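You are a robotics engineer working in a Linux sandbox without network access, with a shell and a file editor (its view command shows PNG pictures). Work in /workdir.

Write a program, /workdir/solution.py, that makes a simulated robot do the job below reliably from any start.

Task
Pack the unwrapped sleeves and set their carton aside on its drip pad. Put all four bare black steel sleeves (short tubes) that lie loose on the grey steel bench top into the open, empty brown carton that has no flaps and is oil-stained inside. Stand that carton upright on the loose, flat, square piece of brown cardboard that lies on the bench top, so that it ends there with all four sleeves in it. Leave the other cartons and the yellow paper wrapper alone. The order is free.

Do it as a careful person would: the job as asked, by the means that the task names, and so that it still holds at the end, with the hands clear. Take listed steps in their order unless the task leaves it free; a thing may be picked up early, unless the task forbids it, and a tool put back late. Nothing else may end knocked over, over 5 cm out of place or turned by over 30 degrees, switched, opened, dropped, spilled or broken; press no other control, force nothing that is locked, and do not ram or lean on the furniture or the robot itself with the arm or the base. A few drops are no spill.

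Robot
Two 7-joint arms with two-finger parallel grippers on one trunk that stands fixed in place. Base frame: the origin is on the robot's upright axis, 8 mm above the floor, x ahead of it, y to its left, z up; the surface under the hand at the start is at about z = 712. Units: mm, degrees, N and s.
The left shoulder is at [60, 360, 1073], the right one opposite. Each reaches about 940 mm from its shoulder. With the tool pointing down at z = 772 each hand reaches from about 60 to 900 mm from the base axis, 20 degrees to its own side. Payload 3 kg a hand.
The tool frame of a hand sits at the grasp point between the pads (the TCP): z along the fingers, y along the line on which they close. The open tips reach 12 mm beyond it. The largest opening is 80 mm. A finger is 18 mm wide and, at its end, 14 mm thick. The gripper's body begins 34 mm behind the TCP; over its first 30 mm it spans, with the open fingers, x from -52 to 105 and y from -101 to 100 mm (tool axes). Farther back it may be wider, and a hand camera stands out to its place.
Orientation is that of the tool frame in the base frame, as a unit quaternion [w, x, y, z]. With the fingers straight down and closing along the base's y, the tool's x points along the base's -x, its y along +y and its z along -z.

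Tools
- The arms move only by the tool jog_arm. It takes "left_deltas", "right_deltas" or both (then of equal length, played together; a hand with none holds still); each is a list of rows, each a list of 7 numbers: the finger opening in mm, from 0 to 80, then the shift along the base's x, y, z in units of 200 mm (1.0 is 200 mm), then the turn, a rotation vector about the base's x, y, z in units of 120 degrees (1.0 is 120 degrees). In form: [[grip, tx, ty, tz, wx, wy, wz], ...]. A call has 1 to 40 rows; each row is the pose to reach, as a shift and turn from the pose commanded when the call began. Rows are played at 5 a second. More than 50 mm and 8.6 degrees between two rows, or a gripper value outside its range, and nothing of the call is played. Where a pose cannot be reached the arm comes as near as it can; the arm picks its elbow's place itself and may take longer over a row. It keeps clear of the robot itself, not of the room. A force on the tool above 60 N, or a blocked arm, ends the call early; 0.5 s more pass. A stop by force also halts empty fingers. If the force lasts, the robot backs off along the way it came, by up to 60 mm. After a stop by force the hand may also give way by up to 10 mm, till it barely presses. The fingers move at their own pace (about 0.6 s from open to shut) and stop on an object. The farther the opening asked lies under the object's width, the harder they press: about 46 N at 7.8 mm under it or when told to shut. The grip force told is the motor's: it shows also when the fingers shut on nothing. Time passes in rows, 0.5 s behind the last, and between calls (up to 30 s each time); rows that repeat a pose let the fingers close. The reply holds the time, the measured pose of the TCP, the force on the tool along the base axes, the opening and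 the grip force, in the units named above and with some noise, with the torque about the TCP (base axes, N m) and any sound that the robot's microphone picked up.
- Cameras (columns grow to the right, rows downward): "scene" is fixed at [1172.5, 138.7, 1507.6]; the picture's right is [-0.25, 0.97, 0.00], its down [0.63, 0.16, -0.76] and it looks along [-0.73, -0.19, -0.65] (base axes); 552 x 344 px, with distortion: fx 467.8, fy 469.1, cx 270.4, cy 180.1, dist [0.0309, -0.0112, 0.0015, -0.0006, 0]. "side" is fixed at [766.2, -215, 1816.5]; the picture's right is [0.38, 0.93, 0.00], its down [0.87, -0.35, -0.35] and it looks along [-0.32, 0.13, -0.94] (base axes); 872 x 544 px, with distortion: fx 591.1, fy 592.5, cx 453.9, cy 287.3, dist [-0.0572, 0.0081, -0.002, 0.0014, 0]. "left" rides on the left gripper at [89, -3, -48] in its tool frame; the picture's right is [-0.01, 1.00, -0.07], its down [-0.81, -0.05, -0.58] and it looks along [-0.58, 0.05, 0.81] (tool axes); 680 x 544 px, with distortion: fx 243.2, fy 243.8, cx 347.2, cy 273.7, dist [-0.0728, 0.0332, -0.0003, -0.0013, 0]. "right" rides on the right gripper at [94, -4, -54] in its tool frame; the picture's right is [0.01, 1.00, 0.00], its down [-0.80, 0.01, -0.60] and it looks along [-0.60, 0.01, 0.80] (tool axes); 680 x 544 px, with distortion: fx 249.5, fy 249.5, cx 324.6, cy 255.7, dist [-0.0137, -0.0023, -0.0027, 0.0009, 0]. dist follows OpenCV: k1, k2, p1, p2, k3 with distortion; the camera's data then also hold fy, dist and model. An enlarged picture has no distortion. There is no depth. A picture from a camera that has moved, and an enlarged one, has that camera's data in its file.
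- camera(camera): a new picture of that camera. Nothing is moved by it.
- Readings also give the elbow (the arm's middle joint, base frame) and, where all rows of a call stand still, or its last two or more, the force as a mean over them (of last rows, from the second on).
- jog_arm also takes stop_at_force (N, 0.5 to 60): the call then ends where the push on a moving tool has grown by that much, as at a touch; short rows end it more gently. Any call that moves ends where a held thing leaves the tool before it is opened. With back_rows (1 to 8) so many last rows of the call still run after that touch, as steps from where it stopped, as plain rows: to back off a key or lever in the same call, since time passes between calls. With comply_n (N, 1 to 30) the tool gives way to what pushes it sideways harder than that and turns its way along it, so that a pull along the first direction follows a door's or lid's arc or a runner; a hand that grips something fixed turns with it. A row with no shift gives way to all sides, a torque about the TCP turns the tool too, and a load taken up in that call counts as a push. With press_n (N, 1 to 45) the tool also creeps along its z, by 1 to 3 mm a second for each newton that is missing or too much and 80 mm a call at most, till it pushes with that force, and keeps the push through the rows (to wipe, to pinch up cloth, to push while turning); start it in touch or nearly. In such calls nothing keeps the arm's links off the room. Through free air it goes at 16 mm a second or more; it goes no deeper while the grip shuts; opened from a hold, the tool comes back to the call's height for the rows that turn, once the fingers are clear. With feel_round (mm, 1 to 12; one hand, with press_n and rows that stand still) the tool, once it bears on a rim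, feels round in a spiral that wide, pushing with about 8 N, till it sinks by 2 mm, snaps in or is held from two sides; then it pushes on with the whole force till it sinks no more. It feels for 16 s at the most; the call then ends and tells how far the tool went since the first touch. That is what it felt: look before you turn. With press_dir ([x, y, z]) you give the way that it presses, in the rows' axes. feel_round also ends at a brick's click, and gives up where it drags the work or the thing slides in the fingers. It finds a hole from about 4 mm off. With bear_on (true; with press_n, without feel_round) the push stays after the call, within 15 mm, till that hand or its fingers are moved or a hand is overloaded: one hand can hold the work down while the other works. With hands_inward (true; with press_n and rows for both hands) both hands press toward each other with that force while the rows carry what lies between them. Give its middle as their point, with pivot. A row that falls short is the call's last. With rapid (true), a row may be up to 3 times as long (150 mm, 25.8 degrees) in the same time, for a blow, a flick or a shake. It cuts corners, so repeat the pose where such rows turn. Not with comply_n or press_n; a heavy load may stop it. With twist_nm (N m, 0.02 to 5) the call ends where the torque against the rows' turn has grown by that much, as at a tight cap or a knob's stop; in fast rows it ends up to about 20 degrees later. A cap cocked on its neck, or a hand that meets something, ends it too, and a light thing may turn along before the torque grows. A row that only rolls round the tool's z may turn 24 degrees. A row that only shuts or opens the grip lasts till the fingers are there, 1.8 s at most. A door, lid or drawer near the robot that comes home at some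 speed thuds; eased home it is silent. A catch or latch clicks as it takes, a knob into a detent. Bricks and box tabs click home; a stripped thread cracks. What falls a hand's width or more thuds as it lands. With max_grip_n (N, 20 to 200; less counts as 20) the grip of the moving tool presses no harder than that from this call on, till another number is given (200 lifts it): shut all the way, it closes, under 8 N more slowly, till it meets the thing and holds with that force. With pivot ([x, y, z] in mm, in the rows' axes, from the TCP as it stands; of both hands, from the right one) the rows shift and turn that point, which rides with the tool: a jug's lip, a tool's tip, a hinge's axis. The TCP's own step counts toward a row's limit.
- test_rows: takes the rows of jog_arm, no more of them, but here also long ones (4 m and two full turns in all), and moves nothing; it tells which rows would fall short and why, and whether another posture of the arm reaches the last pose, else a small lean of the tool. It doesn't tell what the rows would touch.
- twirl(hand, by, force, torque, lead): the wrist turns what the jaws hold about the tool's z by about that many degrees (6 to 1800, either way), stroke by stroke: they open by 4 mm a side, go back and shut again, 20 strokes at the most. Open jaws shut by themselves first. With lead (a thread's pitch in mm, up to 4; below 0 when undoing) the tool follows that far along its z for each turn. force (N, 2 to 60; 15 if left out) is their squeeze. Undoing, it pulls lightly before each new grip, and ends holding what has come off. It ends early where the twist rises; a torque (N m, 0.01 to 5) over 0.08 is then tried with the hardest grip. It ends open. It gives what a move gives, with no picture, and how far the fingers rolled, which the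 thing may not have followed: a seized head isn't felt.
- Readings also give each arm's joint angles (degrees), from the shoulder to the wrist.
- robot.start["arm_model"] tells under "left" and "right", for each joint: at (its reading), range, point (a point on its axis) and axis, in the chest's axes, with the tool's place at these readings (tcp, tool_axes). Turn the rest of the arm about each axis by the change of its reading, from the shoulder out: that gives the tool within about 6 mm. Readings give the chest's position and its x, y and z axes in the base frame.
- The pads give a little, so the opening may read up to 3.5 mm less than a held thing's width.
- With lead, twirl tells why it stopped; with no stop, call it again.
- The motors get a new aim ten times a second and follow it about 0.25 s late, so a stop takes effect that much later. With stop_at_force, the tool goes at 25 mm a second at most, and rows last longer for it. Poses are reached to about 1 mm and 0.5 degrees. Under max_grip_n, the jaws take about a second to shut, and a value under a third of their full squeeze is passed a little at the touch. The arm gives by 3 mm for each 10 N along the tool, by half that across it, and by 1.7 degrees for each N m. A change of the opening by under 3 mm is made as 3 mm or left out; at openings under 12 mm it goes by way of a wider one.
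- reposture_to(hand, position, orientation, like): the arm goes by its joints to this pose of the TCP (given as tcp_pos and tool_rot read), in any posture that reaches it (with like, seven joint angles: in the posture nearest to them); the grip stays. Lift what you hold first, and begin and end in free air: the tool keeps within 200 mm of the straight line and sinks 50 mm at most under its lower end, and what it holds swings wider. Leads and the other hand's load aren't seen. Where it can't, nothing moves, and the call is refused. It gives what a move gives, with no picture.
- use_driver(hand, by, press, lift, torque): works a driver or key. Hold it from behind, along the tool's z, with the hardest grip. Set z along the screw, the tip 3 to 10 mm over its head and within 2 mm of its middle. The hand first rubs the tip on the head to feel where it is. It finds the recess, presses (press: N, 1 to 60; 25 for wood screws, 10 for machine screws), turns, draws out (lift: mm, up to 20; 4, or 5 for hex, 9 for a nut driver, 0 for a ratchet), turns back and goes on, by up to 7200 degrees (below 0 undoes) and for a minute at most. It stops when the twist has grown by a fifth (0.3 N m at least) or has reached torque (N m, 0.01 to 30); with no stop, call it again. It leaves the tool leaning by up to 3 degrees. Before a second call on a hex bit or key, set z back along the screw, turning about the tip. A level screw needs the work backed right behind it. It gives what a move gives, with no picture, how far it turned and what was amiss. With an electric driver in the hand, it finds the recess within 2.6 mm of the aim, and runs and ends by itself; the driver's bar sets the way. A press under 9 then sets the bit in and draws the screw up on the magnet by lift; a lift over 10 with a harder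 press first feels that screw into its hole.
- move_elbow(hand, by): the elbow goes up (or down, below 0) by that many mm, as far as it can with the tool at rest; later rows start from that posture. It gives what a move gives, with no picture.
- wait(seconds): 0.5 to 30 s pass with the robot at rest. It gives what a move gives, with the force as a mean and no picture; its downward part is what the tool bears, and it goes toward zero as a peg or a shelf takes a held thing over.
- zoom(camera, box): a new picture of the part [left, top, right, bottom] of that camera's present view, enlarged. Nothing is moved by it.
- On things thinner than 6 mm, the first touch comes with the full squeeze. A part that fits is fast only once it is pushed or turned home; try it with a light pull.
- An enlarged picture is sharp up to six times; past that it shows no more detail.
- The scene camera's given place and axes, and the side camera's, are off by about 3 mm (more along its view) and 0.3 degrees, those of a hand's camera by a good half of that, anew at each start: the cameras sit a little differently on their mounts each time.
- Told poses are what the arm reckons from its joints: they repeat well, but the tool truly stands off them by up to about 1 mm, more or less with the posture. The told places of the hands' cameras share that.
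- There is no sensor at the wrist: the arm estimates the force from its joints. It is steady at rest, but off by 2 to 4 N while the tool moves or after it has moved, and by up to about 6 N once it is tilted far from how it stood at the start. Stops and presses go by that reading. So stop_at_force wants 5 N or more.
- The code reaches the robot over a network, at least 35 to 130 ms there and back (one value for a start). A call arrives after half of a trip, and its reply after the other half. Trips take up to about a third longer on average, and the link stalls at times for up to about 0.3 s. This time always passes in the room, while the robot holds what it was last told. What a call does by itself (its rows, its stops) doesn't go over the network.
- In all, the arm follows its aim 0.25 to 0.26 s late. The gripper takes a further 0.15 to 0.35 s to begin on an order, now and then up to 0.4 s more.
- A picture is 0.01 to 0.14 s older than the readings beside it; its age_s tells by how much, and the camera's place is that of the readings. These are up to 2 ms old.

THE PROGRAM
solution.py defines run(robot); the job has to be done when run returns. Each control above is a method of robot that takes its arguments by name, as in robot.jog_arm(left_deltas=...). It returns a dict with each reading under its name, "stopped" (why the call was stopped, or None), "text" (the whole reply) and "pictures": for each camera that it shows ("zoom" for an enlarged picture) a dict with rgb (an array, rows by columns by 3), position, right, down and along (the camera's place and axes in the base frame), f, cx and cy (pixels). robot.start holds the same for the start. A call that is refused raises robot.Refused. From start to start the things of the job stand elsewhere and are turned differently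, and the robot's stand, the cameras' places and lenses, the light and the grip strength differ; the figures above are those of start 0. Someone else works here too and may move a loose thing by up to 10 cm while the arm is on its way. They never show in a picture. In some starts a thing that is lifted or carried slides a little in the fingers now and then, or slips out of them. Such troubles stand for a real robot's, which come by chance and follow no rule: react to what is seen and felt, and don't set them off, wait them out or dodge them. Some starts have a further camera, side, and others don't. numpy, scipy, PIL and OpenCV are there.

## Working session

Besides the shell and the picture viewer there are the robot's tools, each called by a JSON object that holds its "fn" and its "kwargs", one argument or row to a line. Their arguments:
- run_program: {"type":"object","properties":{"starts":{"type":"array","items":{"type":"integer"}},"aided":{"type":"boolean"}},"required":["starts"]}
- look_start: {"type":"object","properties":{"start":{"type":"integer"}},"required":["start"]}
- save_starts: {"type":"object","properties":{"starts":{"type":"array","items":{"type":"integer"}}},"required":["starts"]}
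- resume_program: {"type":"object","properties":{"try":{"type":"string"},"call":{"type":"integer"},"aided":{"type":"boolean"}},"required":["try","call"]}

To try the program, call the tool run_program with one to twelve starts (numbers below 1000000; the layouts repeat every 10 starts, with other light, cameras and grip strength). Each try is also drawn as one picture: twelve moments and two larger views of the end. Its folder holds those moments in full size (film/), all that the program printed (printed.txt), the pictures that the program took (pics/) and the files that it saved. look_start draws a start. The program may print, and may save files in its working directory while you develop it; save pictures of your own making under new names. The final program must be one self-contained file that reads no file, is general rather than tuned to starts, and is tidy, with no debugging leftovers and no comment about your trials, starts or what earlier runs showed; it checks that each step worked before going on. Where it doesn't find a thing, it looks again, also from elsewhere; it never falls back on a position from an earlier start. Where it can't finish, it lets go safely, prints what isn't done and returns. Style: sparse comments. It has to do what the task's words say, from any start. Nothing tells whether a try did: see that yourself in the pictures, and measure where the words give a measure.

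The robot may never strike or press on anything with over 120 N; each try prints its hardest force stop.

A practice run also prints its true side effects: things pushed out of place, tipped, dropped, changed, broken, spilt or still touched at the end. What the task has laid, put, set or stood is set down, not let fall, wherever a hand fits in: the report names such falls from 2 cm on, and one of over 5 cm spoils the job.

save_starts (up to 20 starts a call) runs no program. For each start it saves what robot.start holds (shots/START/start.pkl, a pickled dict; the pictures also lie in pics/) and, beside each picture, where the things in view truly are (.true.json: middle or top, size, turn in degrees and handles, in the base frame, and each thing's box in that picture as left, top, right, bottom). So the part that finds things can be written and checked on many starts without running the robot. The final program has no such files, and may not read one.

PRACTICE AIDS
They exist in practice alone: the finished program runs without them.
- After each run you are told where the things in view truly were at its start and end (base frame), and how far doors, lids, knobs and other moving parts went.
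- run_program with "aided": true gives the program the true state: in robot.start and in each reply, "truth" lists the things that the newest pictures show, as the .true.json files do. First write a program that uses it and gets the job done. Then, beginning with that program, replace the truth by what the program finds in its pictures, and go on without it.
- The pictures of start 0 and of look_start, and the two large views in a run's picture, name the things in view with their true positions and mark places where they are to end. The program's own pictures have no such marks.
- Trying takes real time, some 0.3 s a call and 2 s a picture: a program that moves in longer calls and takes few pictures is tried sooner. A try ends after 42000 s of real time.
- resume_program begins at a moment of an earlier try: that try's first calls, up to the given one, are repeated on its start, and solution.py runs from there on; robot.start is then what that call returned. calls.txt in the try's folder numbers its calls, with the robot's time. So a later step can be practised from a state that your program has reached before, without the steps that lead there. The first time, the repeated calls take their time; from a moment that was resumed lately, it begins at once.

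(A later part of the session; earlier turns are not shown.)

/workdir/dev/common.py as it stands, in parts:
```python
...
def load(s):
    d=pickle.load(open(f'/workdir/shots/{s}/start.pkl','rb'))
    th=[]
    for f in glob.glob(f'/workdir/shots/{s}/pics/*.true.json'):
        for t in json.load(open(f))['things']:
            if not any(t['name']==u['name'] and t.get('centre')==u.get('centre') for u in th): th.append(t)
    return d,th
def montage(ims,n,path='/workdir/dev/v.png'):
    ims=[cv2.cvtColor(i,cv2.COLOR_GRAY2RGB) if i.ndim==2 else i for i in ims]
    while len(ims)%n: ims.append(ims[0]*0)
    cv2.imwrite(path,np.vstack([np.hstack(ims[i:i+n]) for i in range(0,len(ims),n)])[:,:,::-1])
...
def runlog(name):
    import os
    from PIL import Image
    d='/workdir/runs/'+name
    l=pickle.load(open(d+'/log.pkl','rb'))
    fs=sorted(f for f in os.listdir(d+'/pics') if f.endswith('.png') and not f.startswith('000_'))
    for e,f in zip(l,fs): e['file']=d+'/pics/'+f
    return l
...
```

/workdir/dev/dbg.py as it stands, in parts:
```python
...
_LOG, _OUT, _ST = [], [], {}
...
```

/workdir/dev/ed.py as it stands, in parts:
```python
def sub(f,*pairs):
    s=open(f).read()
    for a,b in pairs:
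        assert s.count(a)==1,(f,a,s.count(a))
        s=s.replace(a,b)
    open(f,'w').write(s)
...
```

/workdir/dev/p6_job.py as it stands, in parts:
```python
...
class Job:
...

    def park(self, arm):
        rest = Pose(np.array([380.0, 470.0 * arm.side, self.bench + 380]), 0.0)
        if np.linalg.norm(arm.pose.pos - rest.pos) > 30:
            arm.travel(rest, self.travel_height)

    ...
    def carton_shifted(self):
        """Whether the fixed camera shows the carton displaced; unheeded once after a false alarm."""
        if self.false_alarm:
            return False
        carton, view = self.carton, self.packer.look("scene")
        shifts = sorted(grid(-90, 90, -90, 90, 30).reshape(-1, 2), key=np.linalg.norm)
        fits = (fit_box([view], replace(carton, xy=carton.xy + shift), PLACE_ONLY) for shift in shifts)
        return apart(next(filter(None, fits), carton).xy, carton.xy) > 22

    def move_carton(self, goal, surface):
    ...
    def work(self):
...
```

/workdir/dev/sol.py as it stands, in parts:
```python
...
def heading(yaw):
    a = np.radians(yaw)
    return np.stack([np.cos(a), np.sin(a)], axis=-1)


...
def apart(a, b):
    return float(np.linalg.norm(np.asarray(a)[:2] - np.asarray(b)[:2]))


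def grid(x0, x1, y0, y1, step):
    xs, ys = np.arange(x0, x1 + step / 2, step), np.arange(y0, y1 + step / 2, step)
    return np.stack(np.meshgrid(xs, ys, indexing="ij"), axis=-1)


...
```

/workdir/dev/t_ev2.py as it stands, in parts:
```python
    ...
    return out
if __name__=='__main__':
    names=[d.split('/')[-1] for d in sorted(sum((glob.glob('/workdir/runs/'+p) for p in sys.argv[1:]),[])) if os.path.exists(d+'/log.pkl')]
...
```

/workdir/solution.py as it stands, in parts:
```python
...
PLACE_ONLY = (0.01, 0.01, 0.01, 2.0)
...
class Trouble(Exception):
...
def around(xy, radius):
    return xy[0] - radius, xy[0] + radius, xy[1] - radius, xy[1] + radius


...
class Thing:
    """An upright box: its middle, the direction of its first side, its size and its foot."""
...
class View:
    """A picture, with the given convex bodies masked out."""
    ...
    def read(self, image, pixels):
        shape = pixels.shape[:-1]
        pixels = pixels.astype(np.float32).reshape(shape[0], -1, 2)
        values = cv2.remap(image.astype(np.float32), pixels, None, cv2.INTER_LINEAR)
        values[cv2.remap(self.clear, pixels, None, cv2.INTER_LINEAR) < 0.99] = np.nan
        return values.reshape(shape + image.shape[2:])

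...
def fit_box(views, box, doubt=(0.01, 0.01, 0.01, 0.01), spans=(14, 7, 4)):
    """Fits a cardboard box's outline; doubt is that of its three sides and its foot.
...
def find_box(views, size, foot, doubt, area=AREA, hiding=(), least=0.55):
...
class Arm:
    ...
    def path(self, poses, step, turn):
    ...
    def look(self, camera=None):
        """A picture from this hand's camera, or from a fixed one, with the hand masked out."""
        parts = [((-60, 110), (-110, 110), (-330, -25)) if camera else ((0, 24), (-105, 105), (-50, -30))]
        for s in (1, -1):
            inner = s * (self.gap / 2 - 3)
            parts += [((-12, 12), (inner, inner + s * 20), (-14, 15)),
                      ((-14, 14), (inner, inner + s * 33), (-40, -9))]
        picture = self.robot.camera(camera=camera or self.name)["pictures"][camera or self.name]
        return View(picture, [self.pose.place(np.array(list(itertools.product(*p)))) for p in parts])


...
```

View /workdir/dev/final_scene_all.png

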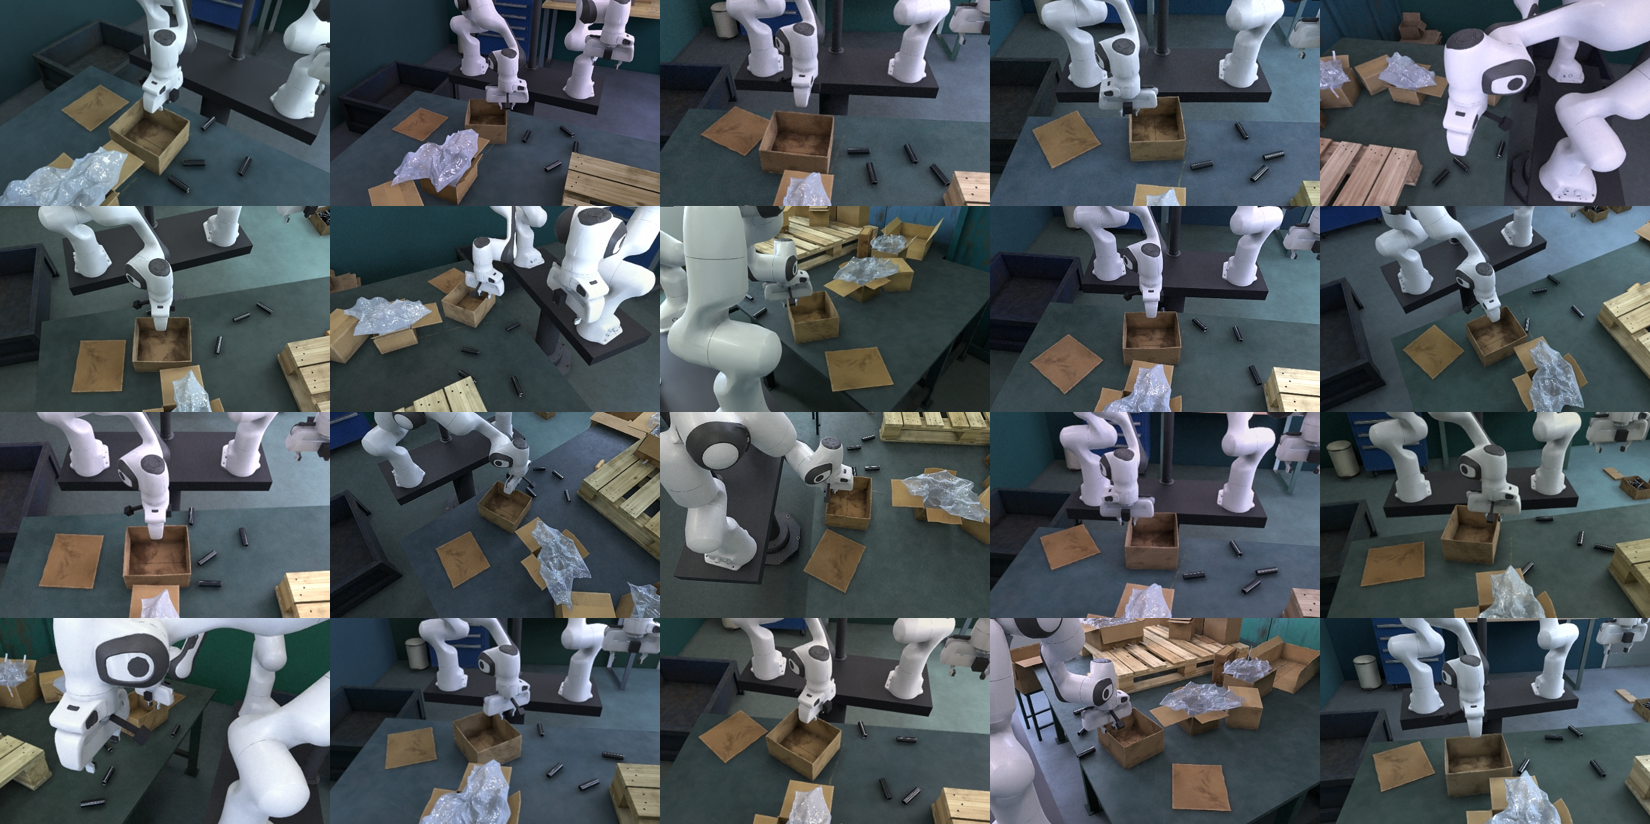

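```bash
cd /workdir && cat dev/common.py | head -40; cat dev/ed.py; cat dev/mk.sh; python3 - <<'E'
import sys,glob,json,numpy as np
sys.path.insert(0,'/workdir')
from PIL import Image
import solution as S
def view(f):
    p=json.load(open(f[:-4]+'.json')); p['rgb']=np.array(Image.open(f).convert('RGB')); return S.View(p,[])
for d in ('025_start112','025_start114','026_start124'):
    fs=[f for f in sorted(glob.glob(f'runs/{d}/pics/*.png')) if not f.split('/')[-1].startswith('000') and 'scene' not in f]
    c=S.find_box([view(f) for f in fs[:6]],S.CARTON_SIZE,712,(3,3,2,20))
    a=S.fit_box([view(fs[6])],c,S.PLACE_ONLY)
    vs=[view(f) for f in fs[7:9]]
    b=S.find_box(vs,c.size,c.foot,S.PLACE_ONLY,S.around(c.xy,330))
    print(d,c.xy.round(),a and a.xy.round(),b and b.xy.round())
d='runs/026_start124/pics/'
fs=['155_right.png','194_right.png','202_right.png','204_right.png','215_right.png','218_right.png']
im=Image.new('RGB',(544*3,435*2))
for i,f in enumerate(fs): im.paste(Image.open(d+f).convert('RGB').resize((544,435)),(544*(i%3),435*(i//3)))
im.save('dev/final_124.png')
E
```

```text
import pickle, json, glob, numpy as np, cv2
def load(s):
    d=pickle.load(open(f'/workdir/shots/{s}/start.pkl','rb'))
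    th=[]
    for f in glob.glob(f'/workdir/shots/{s}/pics/*.true.json'):
        for t in json.load(open(f))['things']:
            if not any(t['name']==u['name'] and t.get('centre')==u.get('centre') for u in th): th.append(t)
    return d,th
def montage(ims,n,path='/workdir/dev/v.png'):
    ims=[cv2.cvtColor(i,cv2.COLOR_GRAY2RGB) if i.ndim==2 else i for i in ims]
    while len(ims)%n: ims.append(ims[0]*0)
    cv2.imwrite(path,np.vstack([np.hstack(ims[i:i+n]) for i in range(0,len(ims),n)])[:,:,::-1])
S5=[20, 21, 12, 23, 4, 25, 16, 27, 28, 9]
def log5(s): return pickle.load(open(f'/workdir/runs/005_start{s}/log.pkl','rb'))
def things(l):
    import sol
    T=[]
    for e in l:
        for t in e['truth']:
            if 'size' in t and not any(t['name']==q['name'] and np.linalg.norm(np.subtract(t['centre'],q['centre']))<5 for q in T): T.append(t)
    mk=lambda t,dy=0,sz=None: sol.Thing(np.array(t['centre'][:2]),t['yaw']+dy,sz or tuple(t['size']),t['foot_top_z'][0])
    g=lambda n:[t for t in T if t['name']==n]
    return ([mk(t) for t in g('empty carton')]+[None])[0],([mk(t,90,(200,225,5)) for t in g('cardboard pad')]+[None])[0],[mk(t) for t in g('steel sleeve')]
def views(l):
    import sol
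    return [sol.View(e['pic'],e['pos'],e['rot'],e['gap']) for e in l]
np.set_printoptions(precision=2,suppress=True,linewidth=200)
def runlog(name):
    import os
    from PIL import Image
    d='/workdir/runs/'+name
    l=pickle.load(open(d+'/log.pkl','rb'))
    fs=sorted(f for f in os.listdir(d+'/pics') if f.endswith('.png') and not f.startswith('000_'))
    for e,f in zip(l,fs): e['file']=d+'/pics/'+f
    return l
class P:
    def __init__(s,e): s.pos=e['pos']; s.axes=e['rot']
    def place(s,p): return p@s.axes.T+s.pos
def view(e,pic=None):
    import sol,types
def sub(f,*pairs):
    s=open(f).read()
    for a,b in pairs:
        assert s.count(a)==1,(f,a,s.count(a))
        s=s.replace(a,b)
    open(f,'w').write(s)
def between(f,a,b,new):
    s=open(f).read()
    i=s.index(a); j=s.index(b,i) if b else len(s)
    open(f,'w').write(s[:i]+new+s[j:])
cd /workdir/dev; cat p[0-9]_*.py > sol.py
if [ "$1" = final ]; then cp sol.py ../solution.py; else cat sol.py dbg.py > ../solution.py; fi
025_start112 [ 533. -106.] [ 533. -108.] [ 590. -113.]Traceback (most recent call last):
  File "<stdin>", line 10, in <module>
  File "/workdir/solution.py", line 295, in fit_box
    p = prior = np.array([*box.xy, box.yaw, *box.size, box.foot], float)
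                           ^^^^^^
AttributeError: 'NoneType' object has no attribute 'xy'
```

View /workdir/dev/final_124.png

```text
The path /workdir/dev/final_124.png does not exist. Please provide a valid path.
```

```bash
cd /workdir && python3 - <<'E'
import sys,glob,json,numpy as np,itertools
sys.path.insert(0,'/workdir')
from PIL import Image
import solution as S
def view(f):
    p=json.load(open(f[:-4]+'.json')); p['rgb']=np.array(Image.open(f).convert('RGB'))
    A=np.array([p[k] for k in ('right','down','along')]).T
    B=np.array([[0.01,1,0],[-0.8,0.01,-0.6],[-0.6,0.01,0.8]]).T
    R=A@np.linalg.inv(B); t=np.array(p['position'])-R@(94,-4,-54)
    parts=[((0,24),(-105,105),(-50,-30))]
    for s in (1,-1): parts+=[((-16,16),(s*20,s*62),(-14,20)),((-16,16),(s*20,s*75),(-40,-9))]
    return S.View(p,[np.array(list(itertools.product(*q)))@R.T+t for q in parts])
for d in ('025_start114','026_start124'):
    fs=[f for f in sorted(glob.glob(f'runs/{d}/pics/*.png')) if not f.split('/')[-1].startswith('000') and 'scene' not in f]
    c=S.Thing(np.array([427.,-66]),-103,S.CARTON_SIZE,715)
    a=S.find_box([view(fs[6])],c.size,c.foot,S.PLACE_ONLY,S.around(c.xy,330))
    b=S.find_box([view(f) for f in fs[7:9]],c.size,c.foot,S.PLACE_ONLY,S.around(c.xy,330))
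    print(d,c.xy.round(),a and a.xy.round(),b and b.xy.round())
d='runs/026_start124/pics/'
fs=['155_right.png','194_right.png','202_right.png','204_right.png','215_right.png','218_right.png']
im=Image.new('RGB',(544*3,435*2))
for i,f in enumerate(fs): im.paste(Image.open(d+f).convert('RGB').resize((544,435)),(544*(i%3),435*(i//3)))
im.save('dev/final_124.png')
E
```

```text
025_start114 [427. -66.] [429. -67.] [ 491. -113.]
026_start124 [427. -66.] [427. -64.] [441. -45.]
```

View /workdir/dev/final_124.png

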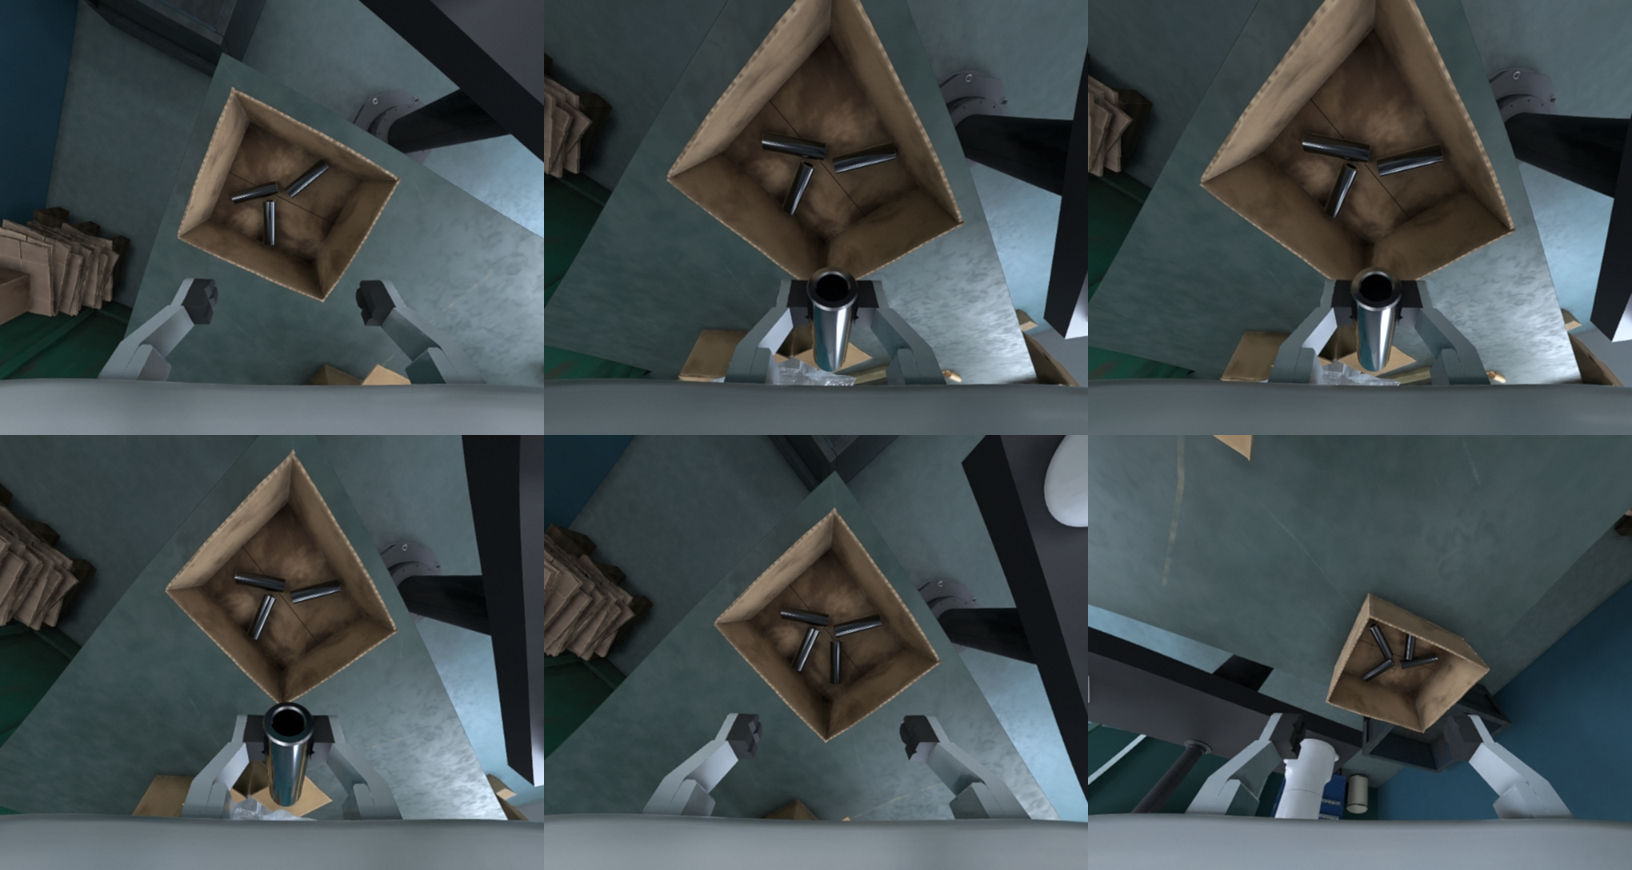

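```bash
cd /workdir/dev && python3 - <<'E'
from ed import sub
sub('p6_job.py',
('self.bench + 380]), 0.0)','self.bench + 380]), -60.0 * arm.side)'),
('''        """Whether the fixed camera shows the carton displaced; unheeded once after a false alarm."""
        if self.false_alarm:
            return False
        carton, view = self.carton, self.packer.look("scene")
''','''        """Whether another camera shows the carton displaced; unheeded once after a false alarm."""
        if self.false_alarm:
            return False
        carton, cameras = self.carton, ["scene"] + [a.name for a in self.arms if a is not self.packer]
'''),
('''        fits = (fit_box([view], replace(carton, xy=carton.xy + shift), PLACE_ONLY) for shift in shifts)
''','''        fits = (fit_box([view], replace(carton, xy=carton.xy + shift), PLACE_ONLY)
                for view in map(self.packer.look, cameras) for shift in shifts)
'''))
import glob
f=[x for x in glob.glob('p[0-9]_*.py') if 'or from a fixed one' in open(x).read()][0]
sub(f,("or from a fixed one, with the hand masked out","or from another one, with this hand masked out"))
E
sh mk.sh && cat >> ../solution.py <<'E'

def _cs(self):
    self.packer.look("scene"); self.packer.look("left")
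    _ST["k"] = _ST.get("k", 0) + 1
    if _ST["k"] == 2:
        raise Trouble("stop here")
    return False
Job.carton_shifted = _cs
E
sed -n 40,70p common.py
```

```text
    import sol,types
    from PIL import Image
    p=pic or dict(e['pic'])
    if 'rgb' not in p: p['rgb']=np.array(Image.open(e['file']).convert('RGB'))
    cam=e.get('camera')
    a=types.SimpleNamespace(gap=e['gap'],pose=P(e),name='x',robot=types.SimpleNamespace(camera=lambda camera:{'pictures':{camera:p}}))
    v=sol.Arm.look(a,cam); v.tcp=e['pos']; v.tool=e['rot']
    return v
def views(l): return [view(e) for e in l]
```

{"fn": "run_program", "kwargs": {
  "starts": [100,101,102,103,114,125,106,107,108,109],
  "aided": true
}}

```text
start 100: the program ran to its end; ended at 50 s after 27 calls; force stops 0; side effects: none; picture: runs/027_start100/film.png
truly, at the start (base frame, mm): steel sleeve middle [447.0, 319.0, 724.0], turned 2.0 degrees; empty carton middle [558.0, -23.0, 769.0], turned -178.0 degrees; steel sleeve middle [345.0, 112.0, 724.0], turned -6.0 degrees; steel sleeve middle [644.0, 166.0, 724.0], turned -92.0 degrees; steel sleeve middle [542.0, 164.0, 724.0], turned -53.0 degrees; cardboard pad middle [543.0, -351.0, 714.0], turned 178.0 degrees; flapped carton near flap middle [746.0, -25.0, 805.0], turned to 186.0 degrees (shut 0.0, open 186.0); flapped carton right flap middle [894.0, -144.0, 819.0], turned to 178.0 degrees (shut 0.0, open 178.0)
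truly, at the end (base frame, mm): steel sleeve middle [447.0, 319.0, 724.0], turned 2.0 degrees; empty carton middle [560.0, -23.0, 769.0], turned -178.0 degrees; steel sleeve middle [345.0, 112.0, 724.0], turned -6.0 degrees; steel sleeve middle [644.0, 166.0, 724.0], turned -92.0 degrees; steel sleeve middle [542.0, 164.0, 724.0], turned -53.0 degrees; cardboard pad middle [543.0, -351.0, 714.0], turned 178.0 degrees
truly, parts that move: flapped carton near flap turns from 0 (shut) to 186 (open) degrees: 186 at the start, 186 to 186 on the way, 186 at the end; flapped carton right flap turns from 0 (shut) to 178 (open) degrees: 178 at the start, 178 to 178 on the way, 178 at the end; flapped carton left flap turns from 0 (shut) to 130 (open) degrees: 130 at the start, 130 to 130 on the way, 130 at the end
Not done: stop here. The carton is not on its pad and holds 0 of 4 sleeves.

start 101: the program ran to its end; ended at 51 s after 27 calls; force stops 0; side effects: none; picture: runs/027_start101/film.png
truly, at the start (base frame, mm): steel sleeve middle [580.0, 196.0, 739.0], turned 1.0 degrees; empty carton middle [592.0, -12.0, 785.0], turned 112.0 degrees; steel sleeve middle [458.0, 370.0, 739.0], turned -123.0 degrees; steel sleeve middle [726.0, 361.0, 739.0], turned 147.0 degrees; steel sleeve middle [570.0, 431.0, 739.0], turned -175.0 degrees; cardboard pad middle [690.0, -348.0, 730.0], turned 176.0 degrees; flapped carton near flap middle [825.0, 0.0, 821.0], turned to 186.0 degrees (shut 0.0, open 186.0); flapped carton right flap middle [972.0, -119.0, 834.0], turned to 178.0 degrees (shut 0.0, open 178.0); crumpled plastic bag middle [980.0, -17.0, 849.0]
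truly, at the end (base frame, mm): steel sleeve middle [580.0, 196.0, 739.0], turned 1.0 degrees; empty carton middle [592.0, -10.0, 785.0], turned 112.0 degrees; steel sleeve middle [458.0, 370.0, 739.0], turned -123.0 degrees; steel sleeve middle [726.0, 361.0, 739.0], turned 147.0 degrees; steel sleeve middle [570.0, 431.0, 739.0], turned -175.0 degrees; cardboard pad middle [690.0, -348.0, 730.0], turned 176.0 degrees
truly, parts that move: flapped carton near flap turns from 0 (shut) to 186 (open) degrees: 186 at the start, 186 to 186 on the way, 186 at the end; flapped carton right flap turns from 0 (shut) to 178 (open) degrees: 178 at the start, 178 to 178 on the way, 178 at the end; flapped carton left flap turns from 0 (shut) to 130 (open) degrees: 130 at the start, 130 to 130 on the way, 130 at the end
Not done: stop here. The carton is not on its pad and holds 0 of 4 sleeves.

start 102: the program ran to its end; ended at 49 s after 27 calls; force stops 0; side effects: none; picture: runs/027_start102/film.png
truly, at the start (base frame, mm): steel sleeve middle [571.0, 101.0, 733.0], turned 95.0 degrees; empty carton middle [533.0, -107.0, 779.0], turned -4.0 degrees; steel sleeve middle [657.0, 370.0, 733.0], turned 23.0 degrees; steel sleeve middle [667.0, 142.0, 733.0], turned -172.0 degrees; steel sleeve middle [571.0, 290.0, 733.0], turned -169.0 degrees; cardboard pad middle [482.0, -372.0, 724.0], turned -114.0 degrees; flapped carton near flap middle [801.0, -67.0, 815.0], turned to 186.0 degrees (shut 0.0, open 186.0)
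truly, at the end (base frame, mm): steel sleeve middle [571.0, 101.0, 733.0], turned 95.0 degrees; empty carton middle [532.0, -106.0, 779.0], turned -4.0 degrees; steel sleeve middle [657.0, 370.0, 733.0], turned 23.0 degrees; steel sleeve middle [667.0, 142.0, 733.0], turned -172.0 degrees; steel sleeve middle [571.0, 290.0, 733.0], turned -169.0 degrees; cardboard pad middle [482.0, -372.0, 724.0], turned -114.0 degrees
truly, parts that move: flapped carton near flap turns from 0 (shut) to 186 (open) degrees: 186 at the start, 186 to 186 on the way, 186 at the end; flapped carton left flap turns from 0 (shut) to 130 (open) degrees: 130 at the start, 130 to 130 on the way, 130 at the end; flapped carton right flap turns from 0 (shut) to 178 (open) degrees: 178 at the start, 178 to 178 on the way, 178 at the end
Not done: stop here. The carton is not on its pad and holds 0 of 4 sleeves.

start 103: the program ran to its end; ended at 52 s after 27 calls; force stops 0; side effects: none; picture: runs/027_start103/film.png
truly, at the start (base frame, mm): steel sleeve middle [386.0, 306.0, 732.0], turned -166.0 degrees; empty carton middle [408.0, -39.0, 777.0], turned 93.0 degrees; steel sleeve middle [508.0, 398.0, 732.0], turned 105.0 degrees; steel sleeve middle [550.0, 125.0, 732.0], turned 104.0 degrees; steel sleeve middle [586.0, 325.0, 732.0], turned 131.0 degrees; cardboard pad middle [409.0, -395.0, 722.0], turned 34.0 degrees; flapped carton near flap middle [744.0, -31.0, 814.0], turned to 186.0 degrees (shut 0.0, open 186.0); flapped carton right flap middle [882.0, -161.0, 827.0], turned to 178.0 degrees (shut 0.0, open 178.0)
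truly, at the end (base frame, mm): steel sleeve middle [386.0, 306.0, 732.0], turned -166.0 degrees; empty carton middle [409.0, -42.0, 777.0], turned 93.0 degrees; steel sleeve middle [508.0, 398.0, 732.0], turned 105.0 degrees; steel sleeve middle [550.0, 125.0, 732.0], turned 104.0 degrees; steel sleeve middle [586.0, 325.0, 732.0], turned 131.0 degrees; cardboard pad middle [409.0, -395.0, 722.0], turned 34.0 degrees
truly, parts that move: flapped carton near flap turns from 0 (shut) to 186 (open) degrees: 186 at the start, 186 to 186 on the way, 186 at the end; flapped carton right flap turns from 0 (shut) to 178 (open) degrees: 178 at the start, 178 to 178 on the way, 178 at the end; flapped carton left flap turns from 0 (shut) to 130 (open) degrees: 130 at the start, 130 to 130 on the way, 130 at the end
Not done: stop here. The carton is not on its pad and holds 0 of 4 sleeves.

start 114: the program ran to its end; ended at 51 s after 27 calls; force stops 0; side effects: none; picture: runs/027_start114/film.png
truly, at the start (base frame, mm): steel sleeve middle [615.0, 131.0, 727.0], turned 135.0 degrees; empty carton middle [427.0, -66.0, 772.0], turned -103.0 degrees; steel sleeve middle [309.0, 278.0, 727.0], turned -94.0 degrees; steel sleeve middle [463.0, 398.0, 727.0], turned -26.0 degrees; steel sleeve middle [526.0, 476.0, 727.0], turned -114.0 degrees; cardboard pad middle [519.0, -369.0, 717.0], turned 97.0 degrees; flapped carton near flap middle [742.0, 26.0, 809.0], turned to 186.0 degrees (shut 0.0, open 186.0); flapped carton right flap middle [896.0, -84.0, 822.0], turned to 178.0 degrees (shut 0.0, open 178.0); crumpled plastic bag middle [898.0, 19.0, 837.0]; flapped carton left flap middle [888.0, 131.0, 844.0], turned to 130.0 degrees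 (shut 0.0, open 130.0); flapped carton middle [892.0, 32.0, 765.0], turned -88.0 degrees
truly, at the end (base frame, mm): steel sleeve middle [615.0, 131.0, 727.0], turned 135.0 degrees; empty carton middle [428.0, -66.0, 772.0], turned -103.0 degrees; steel sleeve middle [309.0, 278.0, 727.0], turned -94.0 degrees; steel sleeve middle [463.0, 398.0, 727.0], turned -26.0 degrees; steel sleeve middle [526.0, 476.0, 727.0], turned -114.0 degrees; cardboard pad middle [519.0, -369.0, 717.0], turned 97.0 degrees
truly, parts that move: flapped carton near flap turns from 0 (shut) to 186 (open) degrees: 186 at the start, 186 to 186 on the way, 186 at the end; flapped carton right flap turns from 0 (shut) to 178 (open) degrees: 178 at the start, 178 to 178 on the way, 178 at the end; flapped carton left flap turns from 0 (shut) to 130 (open) degrees: 130 at the start, 130 to 130 on the way, 130 at the end
Not done: stop here. The carton is not on its pad and holds 0 of 4 sleeves.

start 125: the program ran to its end; ended at 45 s after 25 calls; force stops 0; side effects: none; picture: runs/027_start125/film.png
truly, at the start (base frame, mm): steel sleeve middle [399.0, -128.0, 722.0], turned 89.0 degrees; empty carton middle [598.0, -148.0, 768.0], turned -18.0 degrees; steel sleeve middle [540.0, 370.0, 722.0], turned -149.0 degrees; steel sleeve middle [554.0, 241.0, 722.0], turned -84.0 degrees; steel sleeve middle [654.0, 85.0, 722.0], turned 148.0 degrees; cardboard pad middle [583.0, -419.0, 713.0], turned 164.0 degrees; flapped carton near flap middle [789.0, -130.0, 804.0], turned to 186.0 degrees (shut 0.0, open 186.0)
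truly, at the end (base frame, mm): steel sleeve middle [399.0, -128.0, 722.0], turned 89.0 degrees; empty carton middle [572.0, -97.0, 768.0], turned -20.0 degrees; steel sleeve middle [540.0, 370.0, 722.0], turned -149.0 degrees; steel sleeve middle [554.0, 241.0, 722.0], turned -84.0 degrees; steel sleeve middle [654.0, 85.0, 722.0], turned 148.0 degrees; cardboard pad middle [583.0, -419.0, 713.0], turned 164.0 degrees
truly, parts that move: flapped carton near flap turns from 0 (shut) to 186 (open) degrees: 186 at the start, 186 to 186 on the way, 186 at the end; flapped carton left flap turns from 0 (shut) to 130 (open) degrees: 130 at the start, 130 to 130 on the way, 130 at the end; flapped carton right flap turns from 0 (shut) to 178 (open) degrees: 178 at the start, 178 to 178 on the way, 178 at the end
Not done: stop here. The carton is not on its pad and holds 0 of 4 sleeves.

start 106: the program ran to its end; ended at 52 s after 27 calls; force stops 0; side effects: none; picture: runs/027_start106/film.png
truly, at the start (base frame, mm): steel sleeve middle [404.0, 179.0, 736.0], turned -170.0 degrees; empty carton middle [558.0, -43.0, 781.0], turned -49.0 degrees; steel sleeve middle [701.0, 361.0, 736.0], turned 125.0 degrees; steel sleeve middle [650.0, 240.0, 736.0], turned 145.0 degrees; steel sleeve middle [530.0, 476.0, 736.0], turned -96.0 degrees; cardboard pad middle [598.0, -367.0, 726.0], turned 26.0 degrees; flapped carton near flap middle [801.0, 8.0, 817.0], turned to 186.0 degrees (shut 0.0, open 186.0)
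truly, at the end (base frame, mm): steel sleeve middle [404.0, 179.0, 736.0], turned -170.0 degrees; empty carton middle [559.0, -42.0, 781.0], turned -49.0 degrees; steel sleeve middle [701.0, 361.0, 736.0], turned 125.0 degrees; steel sleeve middle [650.0, 240.0, 736.0], turned 145.0 degrees; steel sleeve middle [530.0, 476.0, 736.0], turned -96.0 degrees; cardboard pad middle [598.0, -367.0, 726.0], turned 26.0 degrees
truly, parts that move: flapped carton near flap turns from 0 (shut) to 186 (open) degrees: 186 at the start, 186 to 186 on the way, 186 at the end; flapped carton left flap turns from 0 (shut) to 130 (open) degrees: 130 at the start, 130 to 130 on the way, 130 at the end; flapped carton right flap turns from 0 (shut) to 178 (open) degrees: 178 at the start, 178 to 178 on the way, 178 at the end
Not done: stop here. The carton is not on its pad and holds 0 of 4 sleeves.

start 107: the program ran to its end; ended at 49 s after 27 calls; force stops 0; side effects: none; picture: runs/027_start107/film.png
truly, at the start (base frame, mm): steel sleeve middle [375.0, 369.0, 727.0], turned 97.0 degrees; empty carton middle [512.0, -47.0, 773.0], turned 156.0 degrees; steel sleeve middle [628.0, 287.0, 727.0], turned 21.0 degrees; steel sleeve middle [355.0, 181.0, 727.0], turned -161.0 degrees; steel sleeve middle [639.0, 378.0, 727.0], turned -40.0 degrees; cardboard pad middle [493.0, -372.0, 718.0], turned -31.0 degrees; flapped carton near flap middle [770.0, 28.0, 809.0], turned to 186.0 degrees (shut 0.0, open 186.0)
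truly, at the end (base frame, mm): steel sleeve middle [375.0, 369.0, 727.0], turned 97.0 degrees; empty carton middle [511.0, -46.0, 773.0], turned 156.0 degrees; steel sleeve middle [628.0, 287.0, 727.0], turned 21.0 degrees; steel sleeve middle [355.0, 181.0, 727.0], turned -161.0 degrees; steel sleeve middle [639.0, 378.0, 727.0], turned -40.0 degrees; cardboard pad middle [493.0, -372.0, 718.0], turned -31.0 degrees
truly, parts that move: flapped carton near flap turns from 0 (shut) to 186 (open) degrees: 186 at the start, 186 to 186 on the way, 186 at the end; flapped carton left flap turns from 0 (shut) to 130 (open) degrees: 130 at the start, 130 to 130 on the way, 130 at the end; flapped carton right flap turns from 0 (shut) to 178 (open) degrees: 178 at the start, 178 to 178 on the way, 178 at the end
Not done: stop here. The carton is not on its pad and holds 0 of 4 sleeves.

start 108: the program ran to its end; ended at 48 s after 27 calls; force stops 0; side effects: none; picture: runs/027_start108/film.png
truly, at the start (base frame, mm): steel sleeve middle [351.0, -48.0, 725.0], turned -172.0 degrees; empty carton middle [536.0, -99.0, 770.0], turned 5.0 degrees; steel sleeve middle [453.0, 286.0, 725.0], turned -172.0 degrees; steel sleeve middle [665.0, 319.0, 725.0], turned 10.0 degrees; steel sleeve middle [405.0, 118.0, 725.0], turned -142.0 degrees; cardboard pad middle [638.0, -442.0, 715.0], turned -126.0 degrees; flapped carton near flap middle [748.0, -92.0, 806.0], turned to 186.0 degrees (shut 0.0, open 186.0)
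truly, at the end (base frame, mm): steel sleeve middle [351.0, -48.0, 725.0], turned -172.0 degrees; empty carton middle [536.0, -99.0, 770.0], turned 5.0 degrees; steel sleeve middle [453.0, 286.0, 725.0], turned -172.0 degrees; steel sleeve middle [665.0, 319.0, 725.0], turned 10.0 degrees; steel sleeve middle [405.0, 118.0, 725.0], turned -142.0 degrees; cardboard pad middle [638.0, -442.0, 715.0], turned -126.0 degrees
truly, parts that move: flapped carton near flap turns from 0 (shut) to 186 (open) degrees: 186 at the start, 186 to 186 on the way, 186 at the end; flapped carton left flap turns from 0 (shut) to 130 (open) degrees: 130 at the start, 130 to 130 on the way, 130 at the end; flapped carton right flap turns from 0 (shut) to 178 (open) degrees: 178 at the start, 178 to 178 on the way, 178 at the end; lined carton right flap turns from 0 (shut) to 256 (open) degrees: 256 at the start, 256 to 256 on the way, 256 at the end
Not done: stop here. The carton is not on its pad and holds 0 of 4 sleeves.

start 109: the program ran to its end; ended at 48 s after 27 calls; force stops 0; side effects: none; picture: runs/027_start109/film.png
truly, at the start (base frame, mm): steel sleeve middle [469.0, 193.0, 741.0], turned 71.0 degrees; empty carton middle [606.0, -186.0, 786.0], turned -5.0 degrees; steel sleeve middle [447.0, 313.0, 741.0], turned 11.0 degrees; steel sleeve middle [693.0, 272.0, 741.0], turned -2.0 degrees; steel sleeve middle [617.0, -4.0, 741.0], turned 138.0 degrees; cardboard pad middle [484.0, -468.0, 731.0], turned -165.0 degrees; flapped carton near flap middle [796.0, -101.0, 822.0], turned to 186.0 degrees (shut 0.0, open 186.0)
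truly, at the end (base frame, mm): steel sleeve middle [469.0, 193.0, 741.0], turned 71.0 degrees; empty carton middle [609.0, -185.0, 786.0], turned -5.0 degrees; steel sleeve middle [447.0, 313.0, 741.0], turned 11.0 degrees; steel sleeve middle [693.0, 272.0, 741.0], turned -2.0 degrees; steel sleeve middle [617.0, -4.0, 741.0], turned 138.0 degrees; cardboard pad middle [484.0, -468.0, 731.0], turned -165.0 degrees
truly, parts that move: flapped carton near flap turns from 0 (shut) to 186 (open) degrees: 186 at the start, 186 to 186 on the way, 186 at the end; flapped carton left flap turns from 0 (shut) to 130 (open) degrees: 130 at the start, 130 to 130 on the way, 130 at the end; flapped carton right flap turns from 0 (shut) to 178 (open) degrees: 178 at the start, 178 to 178 on the way, 178 at the end
Not done: stop here. The carton is not on its pad and holds 0 of 4 sleeves.
```

```bash
cd /workdir/dev && sh mk.sh final && cat > chk2.py <<'E'
import glob,numpy as np,sol as S,time
from common import *
from dataclasses import replace
from multiprocessing import Pool
shifts=sorted(S.grid(-90,90,-90,90,30).reshape(-1,2),key=np.linalg.norm)
def first(v,c):
    return next(filter(None,(S.fit_box([v],replace(c,xy=c.xy+s),S.PLACE_ONLY) for s in shifts)),None)
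def one(d):
    l=[e for e in runlog(d.split('/')[-1]) if e['camera']]
    rng=np.random.default_rng(1); out=[]
    for es,eh in zip(l[::2],l[1::2]):
        vs,vh=view(es),view(eh); c=S.Thing(**es['carton'])
        t=[t for t in eh['truth'] if t['name']=='empty carton'][0]; true=np.array(t['centre'][:2])
        res=[]
        for k in range(9):
            g=replace(c,xy=true+(0 if k==0 else rng.uniform(35,100))*S.heading(rng.uniform(0,360)))
            a,b=first(vs,g),first(vh,g)
            r=lambda f:'-' if f is None else ('S' if S.apart(f.xy,g.xy)>22 else 'o')
            res.append(r(a)+r(b))
            if k==0: err=[f and round(S.apart(f.xy,true),1) for f in (a,b)]
        out.append(f"{d[-3:]} {' '.join(res)} {err}")
    return out,l[1]['file']
if __name__=='__main__':
    R=Pool(4).map(one,sorted(glob.glob('/workdir/runs/027_*')))
    for o,f in R: print('\n'.join(o))
    from PIL import Image
    montage([np.array(Image.open(f).convert('RGB').resize((340,272))) for _,f in R],5,'/workdir/dev/idle_views.png')
E
time python3 chk2.py
```

```text
100 oo SS SS SS SS SS SS SS SS [3.6, 1.9]
100 oo SS SS SS SS SS SS SS SS [3.7, 2.2]
101 -o -S -S -S -S -S -S -S -S [None, 3.0]
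101 -o -S -S -S -S -S -S -S -S [None, 5.0]
102 -o -S -S -S -S -S -S -S -S [None, 2.9]
102 -o -S -S -S -S -S -S -S -S [None, 2.5]
103 o- S- S- S- S- S- S- S- S- [3.5, None]
103 o- S- S- S- S- S- S- S- S- [3.9, None]
106 oo SS SS SS SS SS SS SS SS [4.1, 3.0]
106 oo SS SS SS SS SS SS SS SS [3.8, 3.0]
107 oo SS SS SS SS SS SS SS SS [10.9, 1.4]
107 oo SS SS SS SS SS SS SS SS [10.2, 1.7]
108 oo SS SS SS SS SS SS SS SS [7.3, 5.4]
108 oo SS SS SS SS SS SS SS SS [7.2, 4.5]
109 oo SS SS SS SS SS SS SS SS [8.1, 7.0]
109 oo SS SS SS SS SS SS SS SS [8.1, 7.3]
114 -- -- -- -- -- -- -- -- -- [None, None]
114 -- -- -- -- -- -- -- -- -- [None, None]
125 -o -S -S -S -S -S -S -S -S [None, 4.0]
125 -o -S -S -S -S -S -S -S -S [None, 4.6]
real	0m36.891s
user	1m10.684s
sys	0m0.246s
```

View /workdir/dev/idle_views.png

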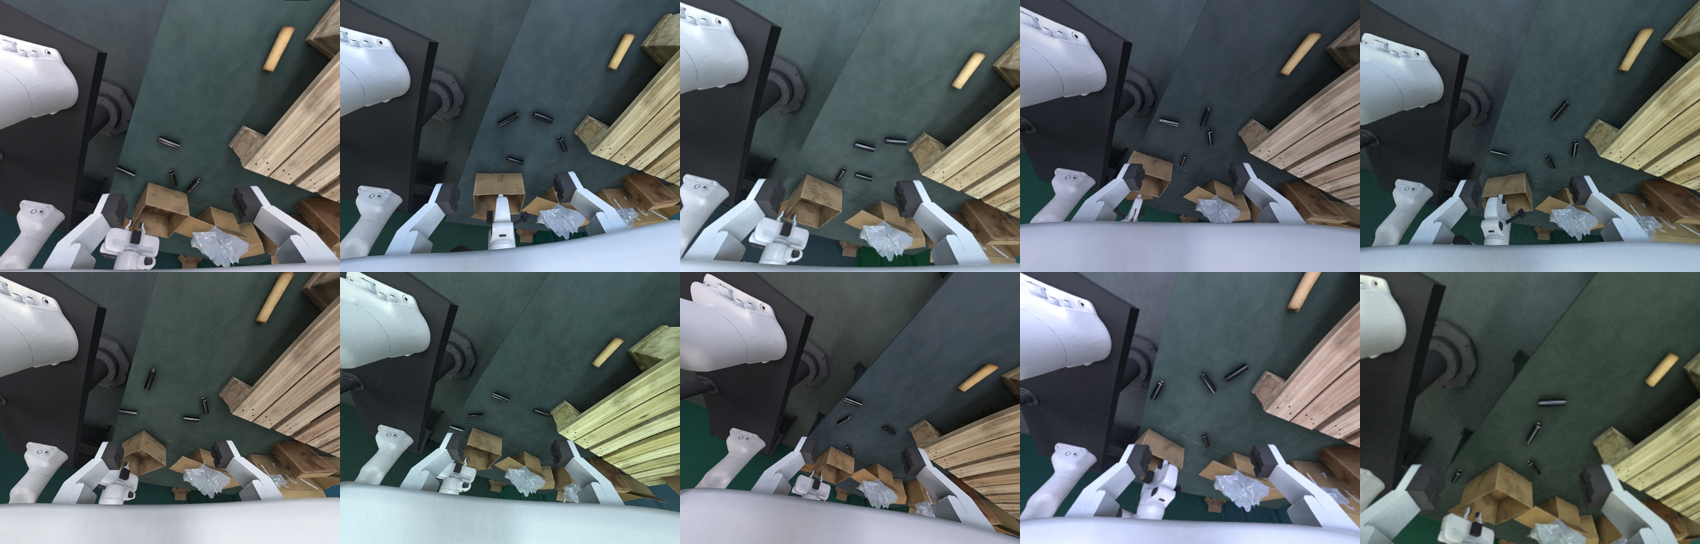

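```bash
cd /workdir/dev && python3 - <<'E'
from ed import sub
sub('p6_job.py',
('''    def park(self, arm):
''','''    def park(self, arm):
        """Takes the hand out of the way, its camera facing the work."""
'''),
('-60.0 * arm.side)','-75.0 * arm.side, -25.0)'),
('''["scene"] + [a.name for a in self.arms if a is not self.packer]''','''[a.name for a in self.arms if a is not self.packer] + ["scene"]'''),
('carton).xy, carton.xy) > 22','carton).xy, carton.xy) > 16'))
E
sh mk.sh
```

```text
(no output)
```

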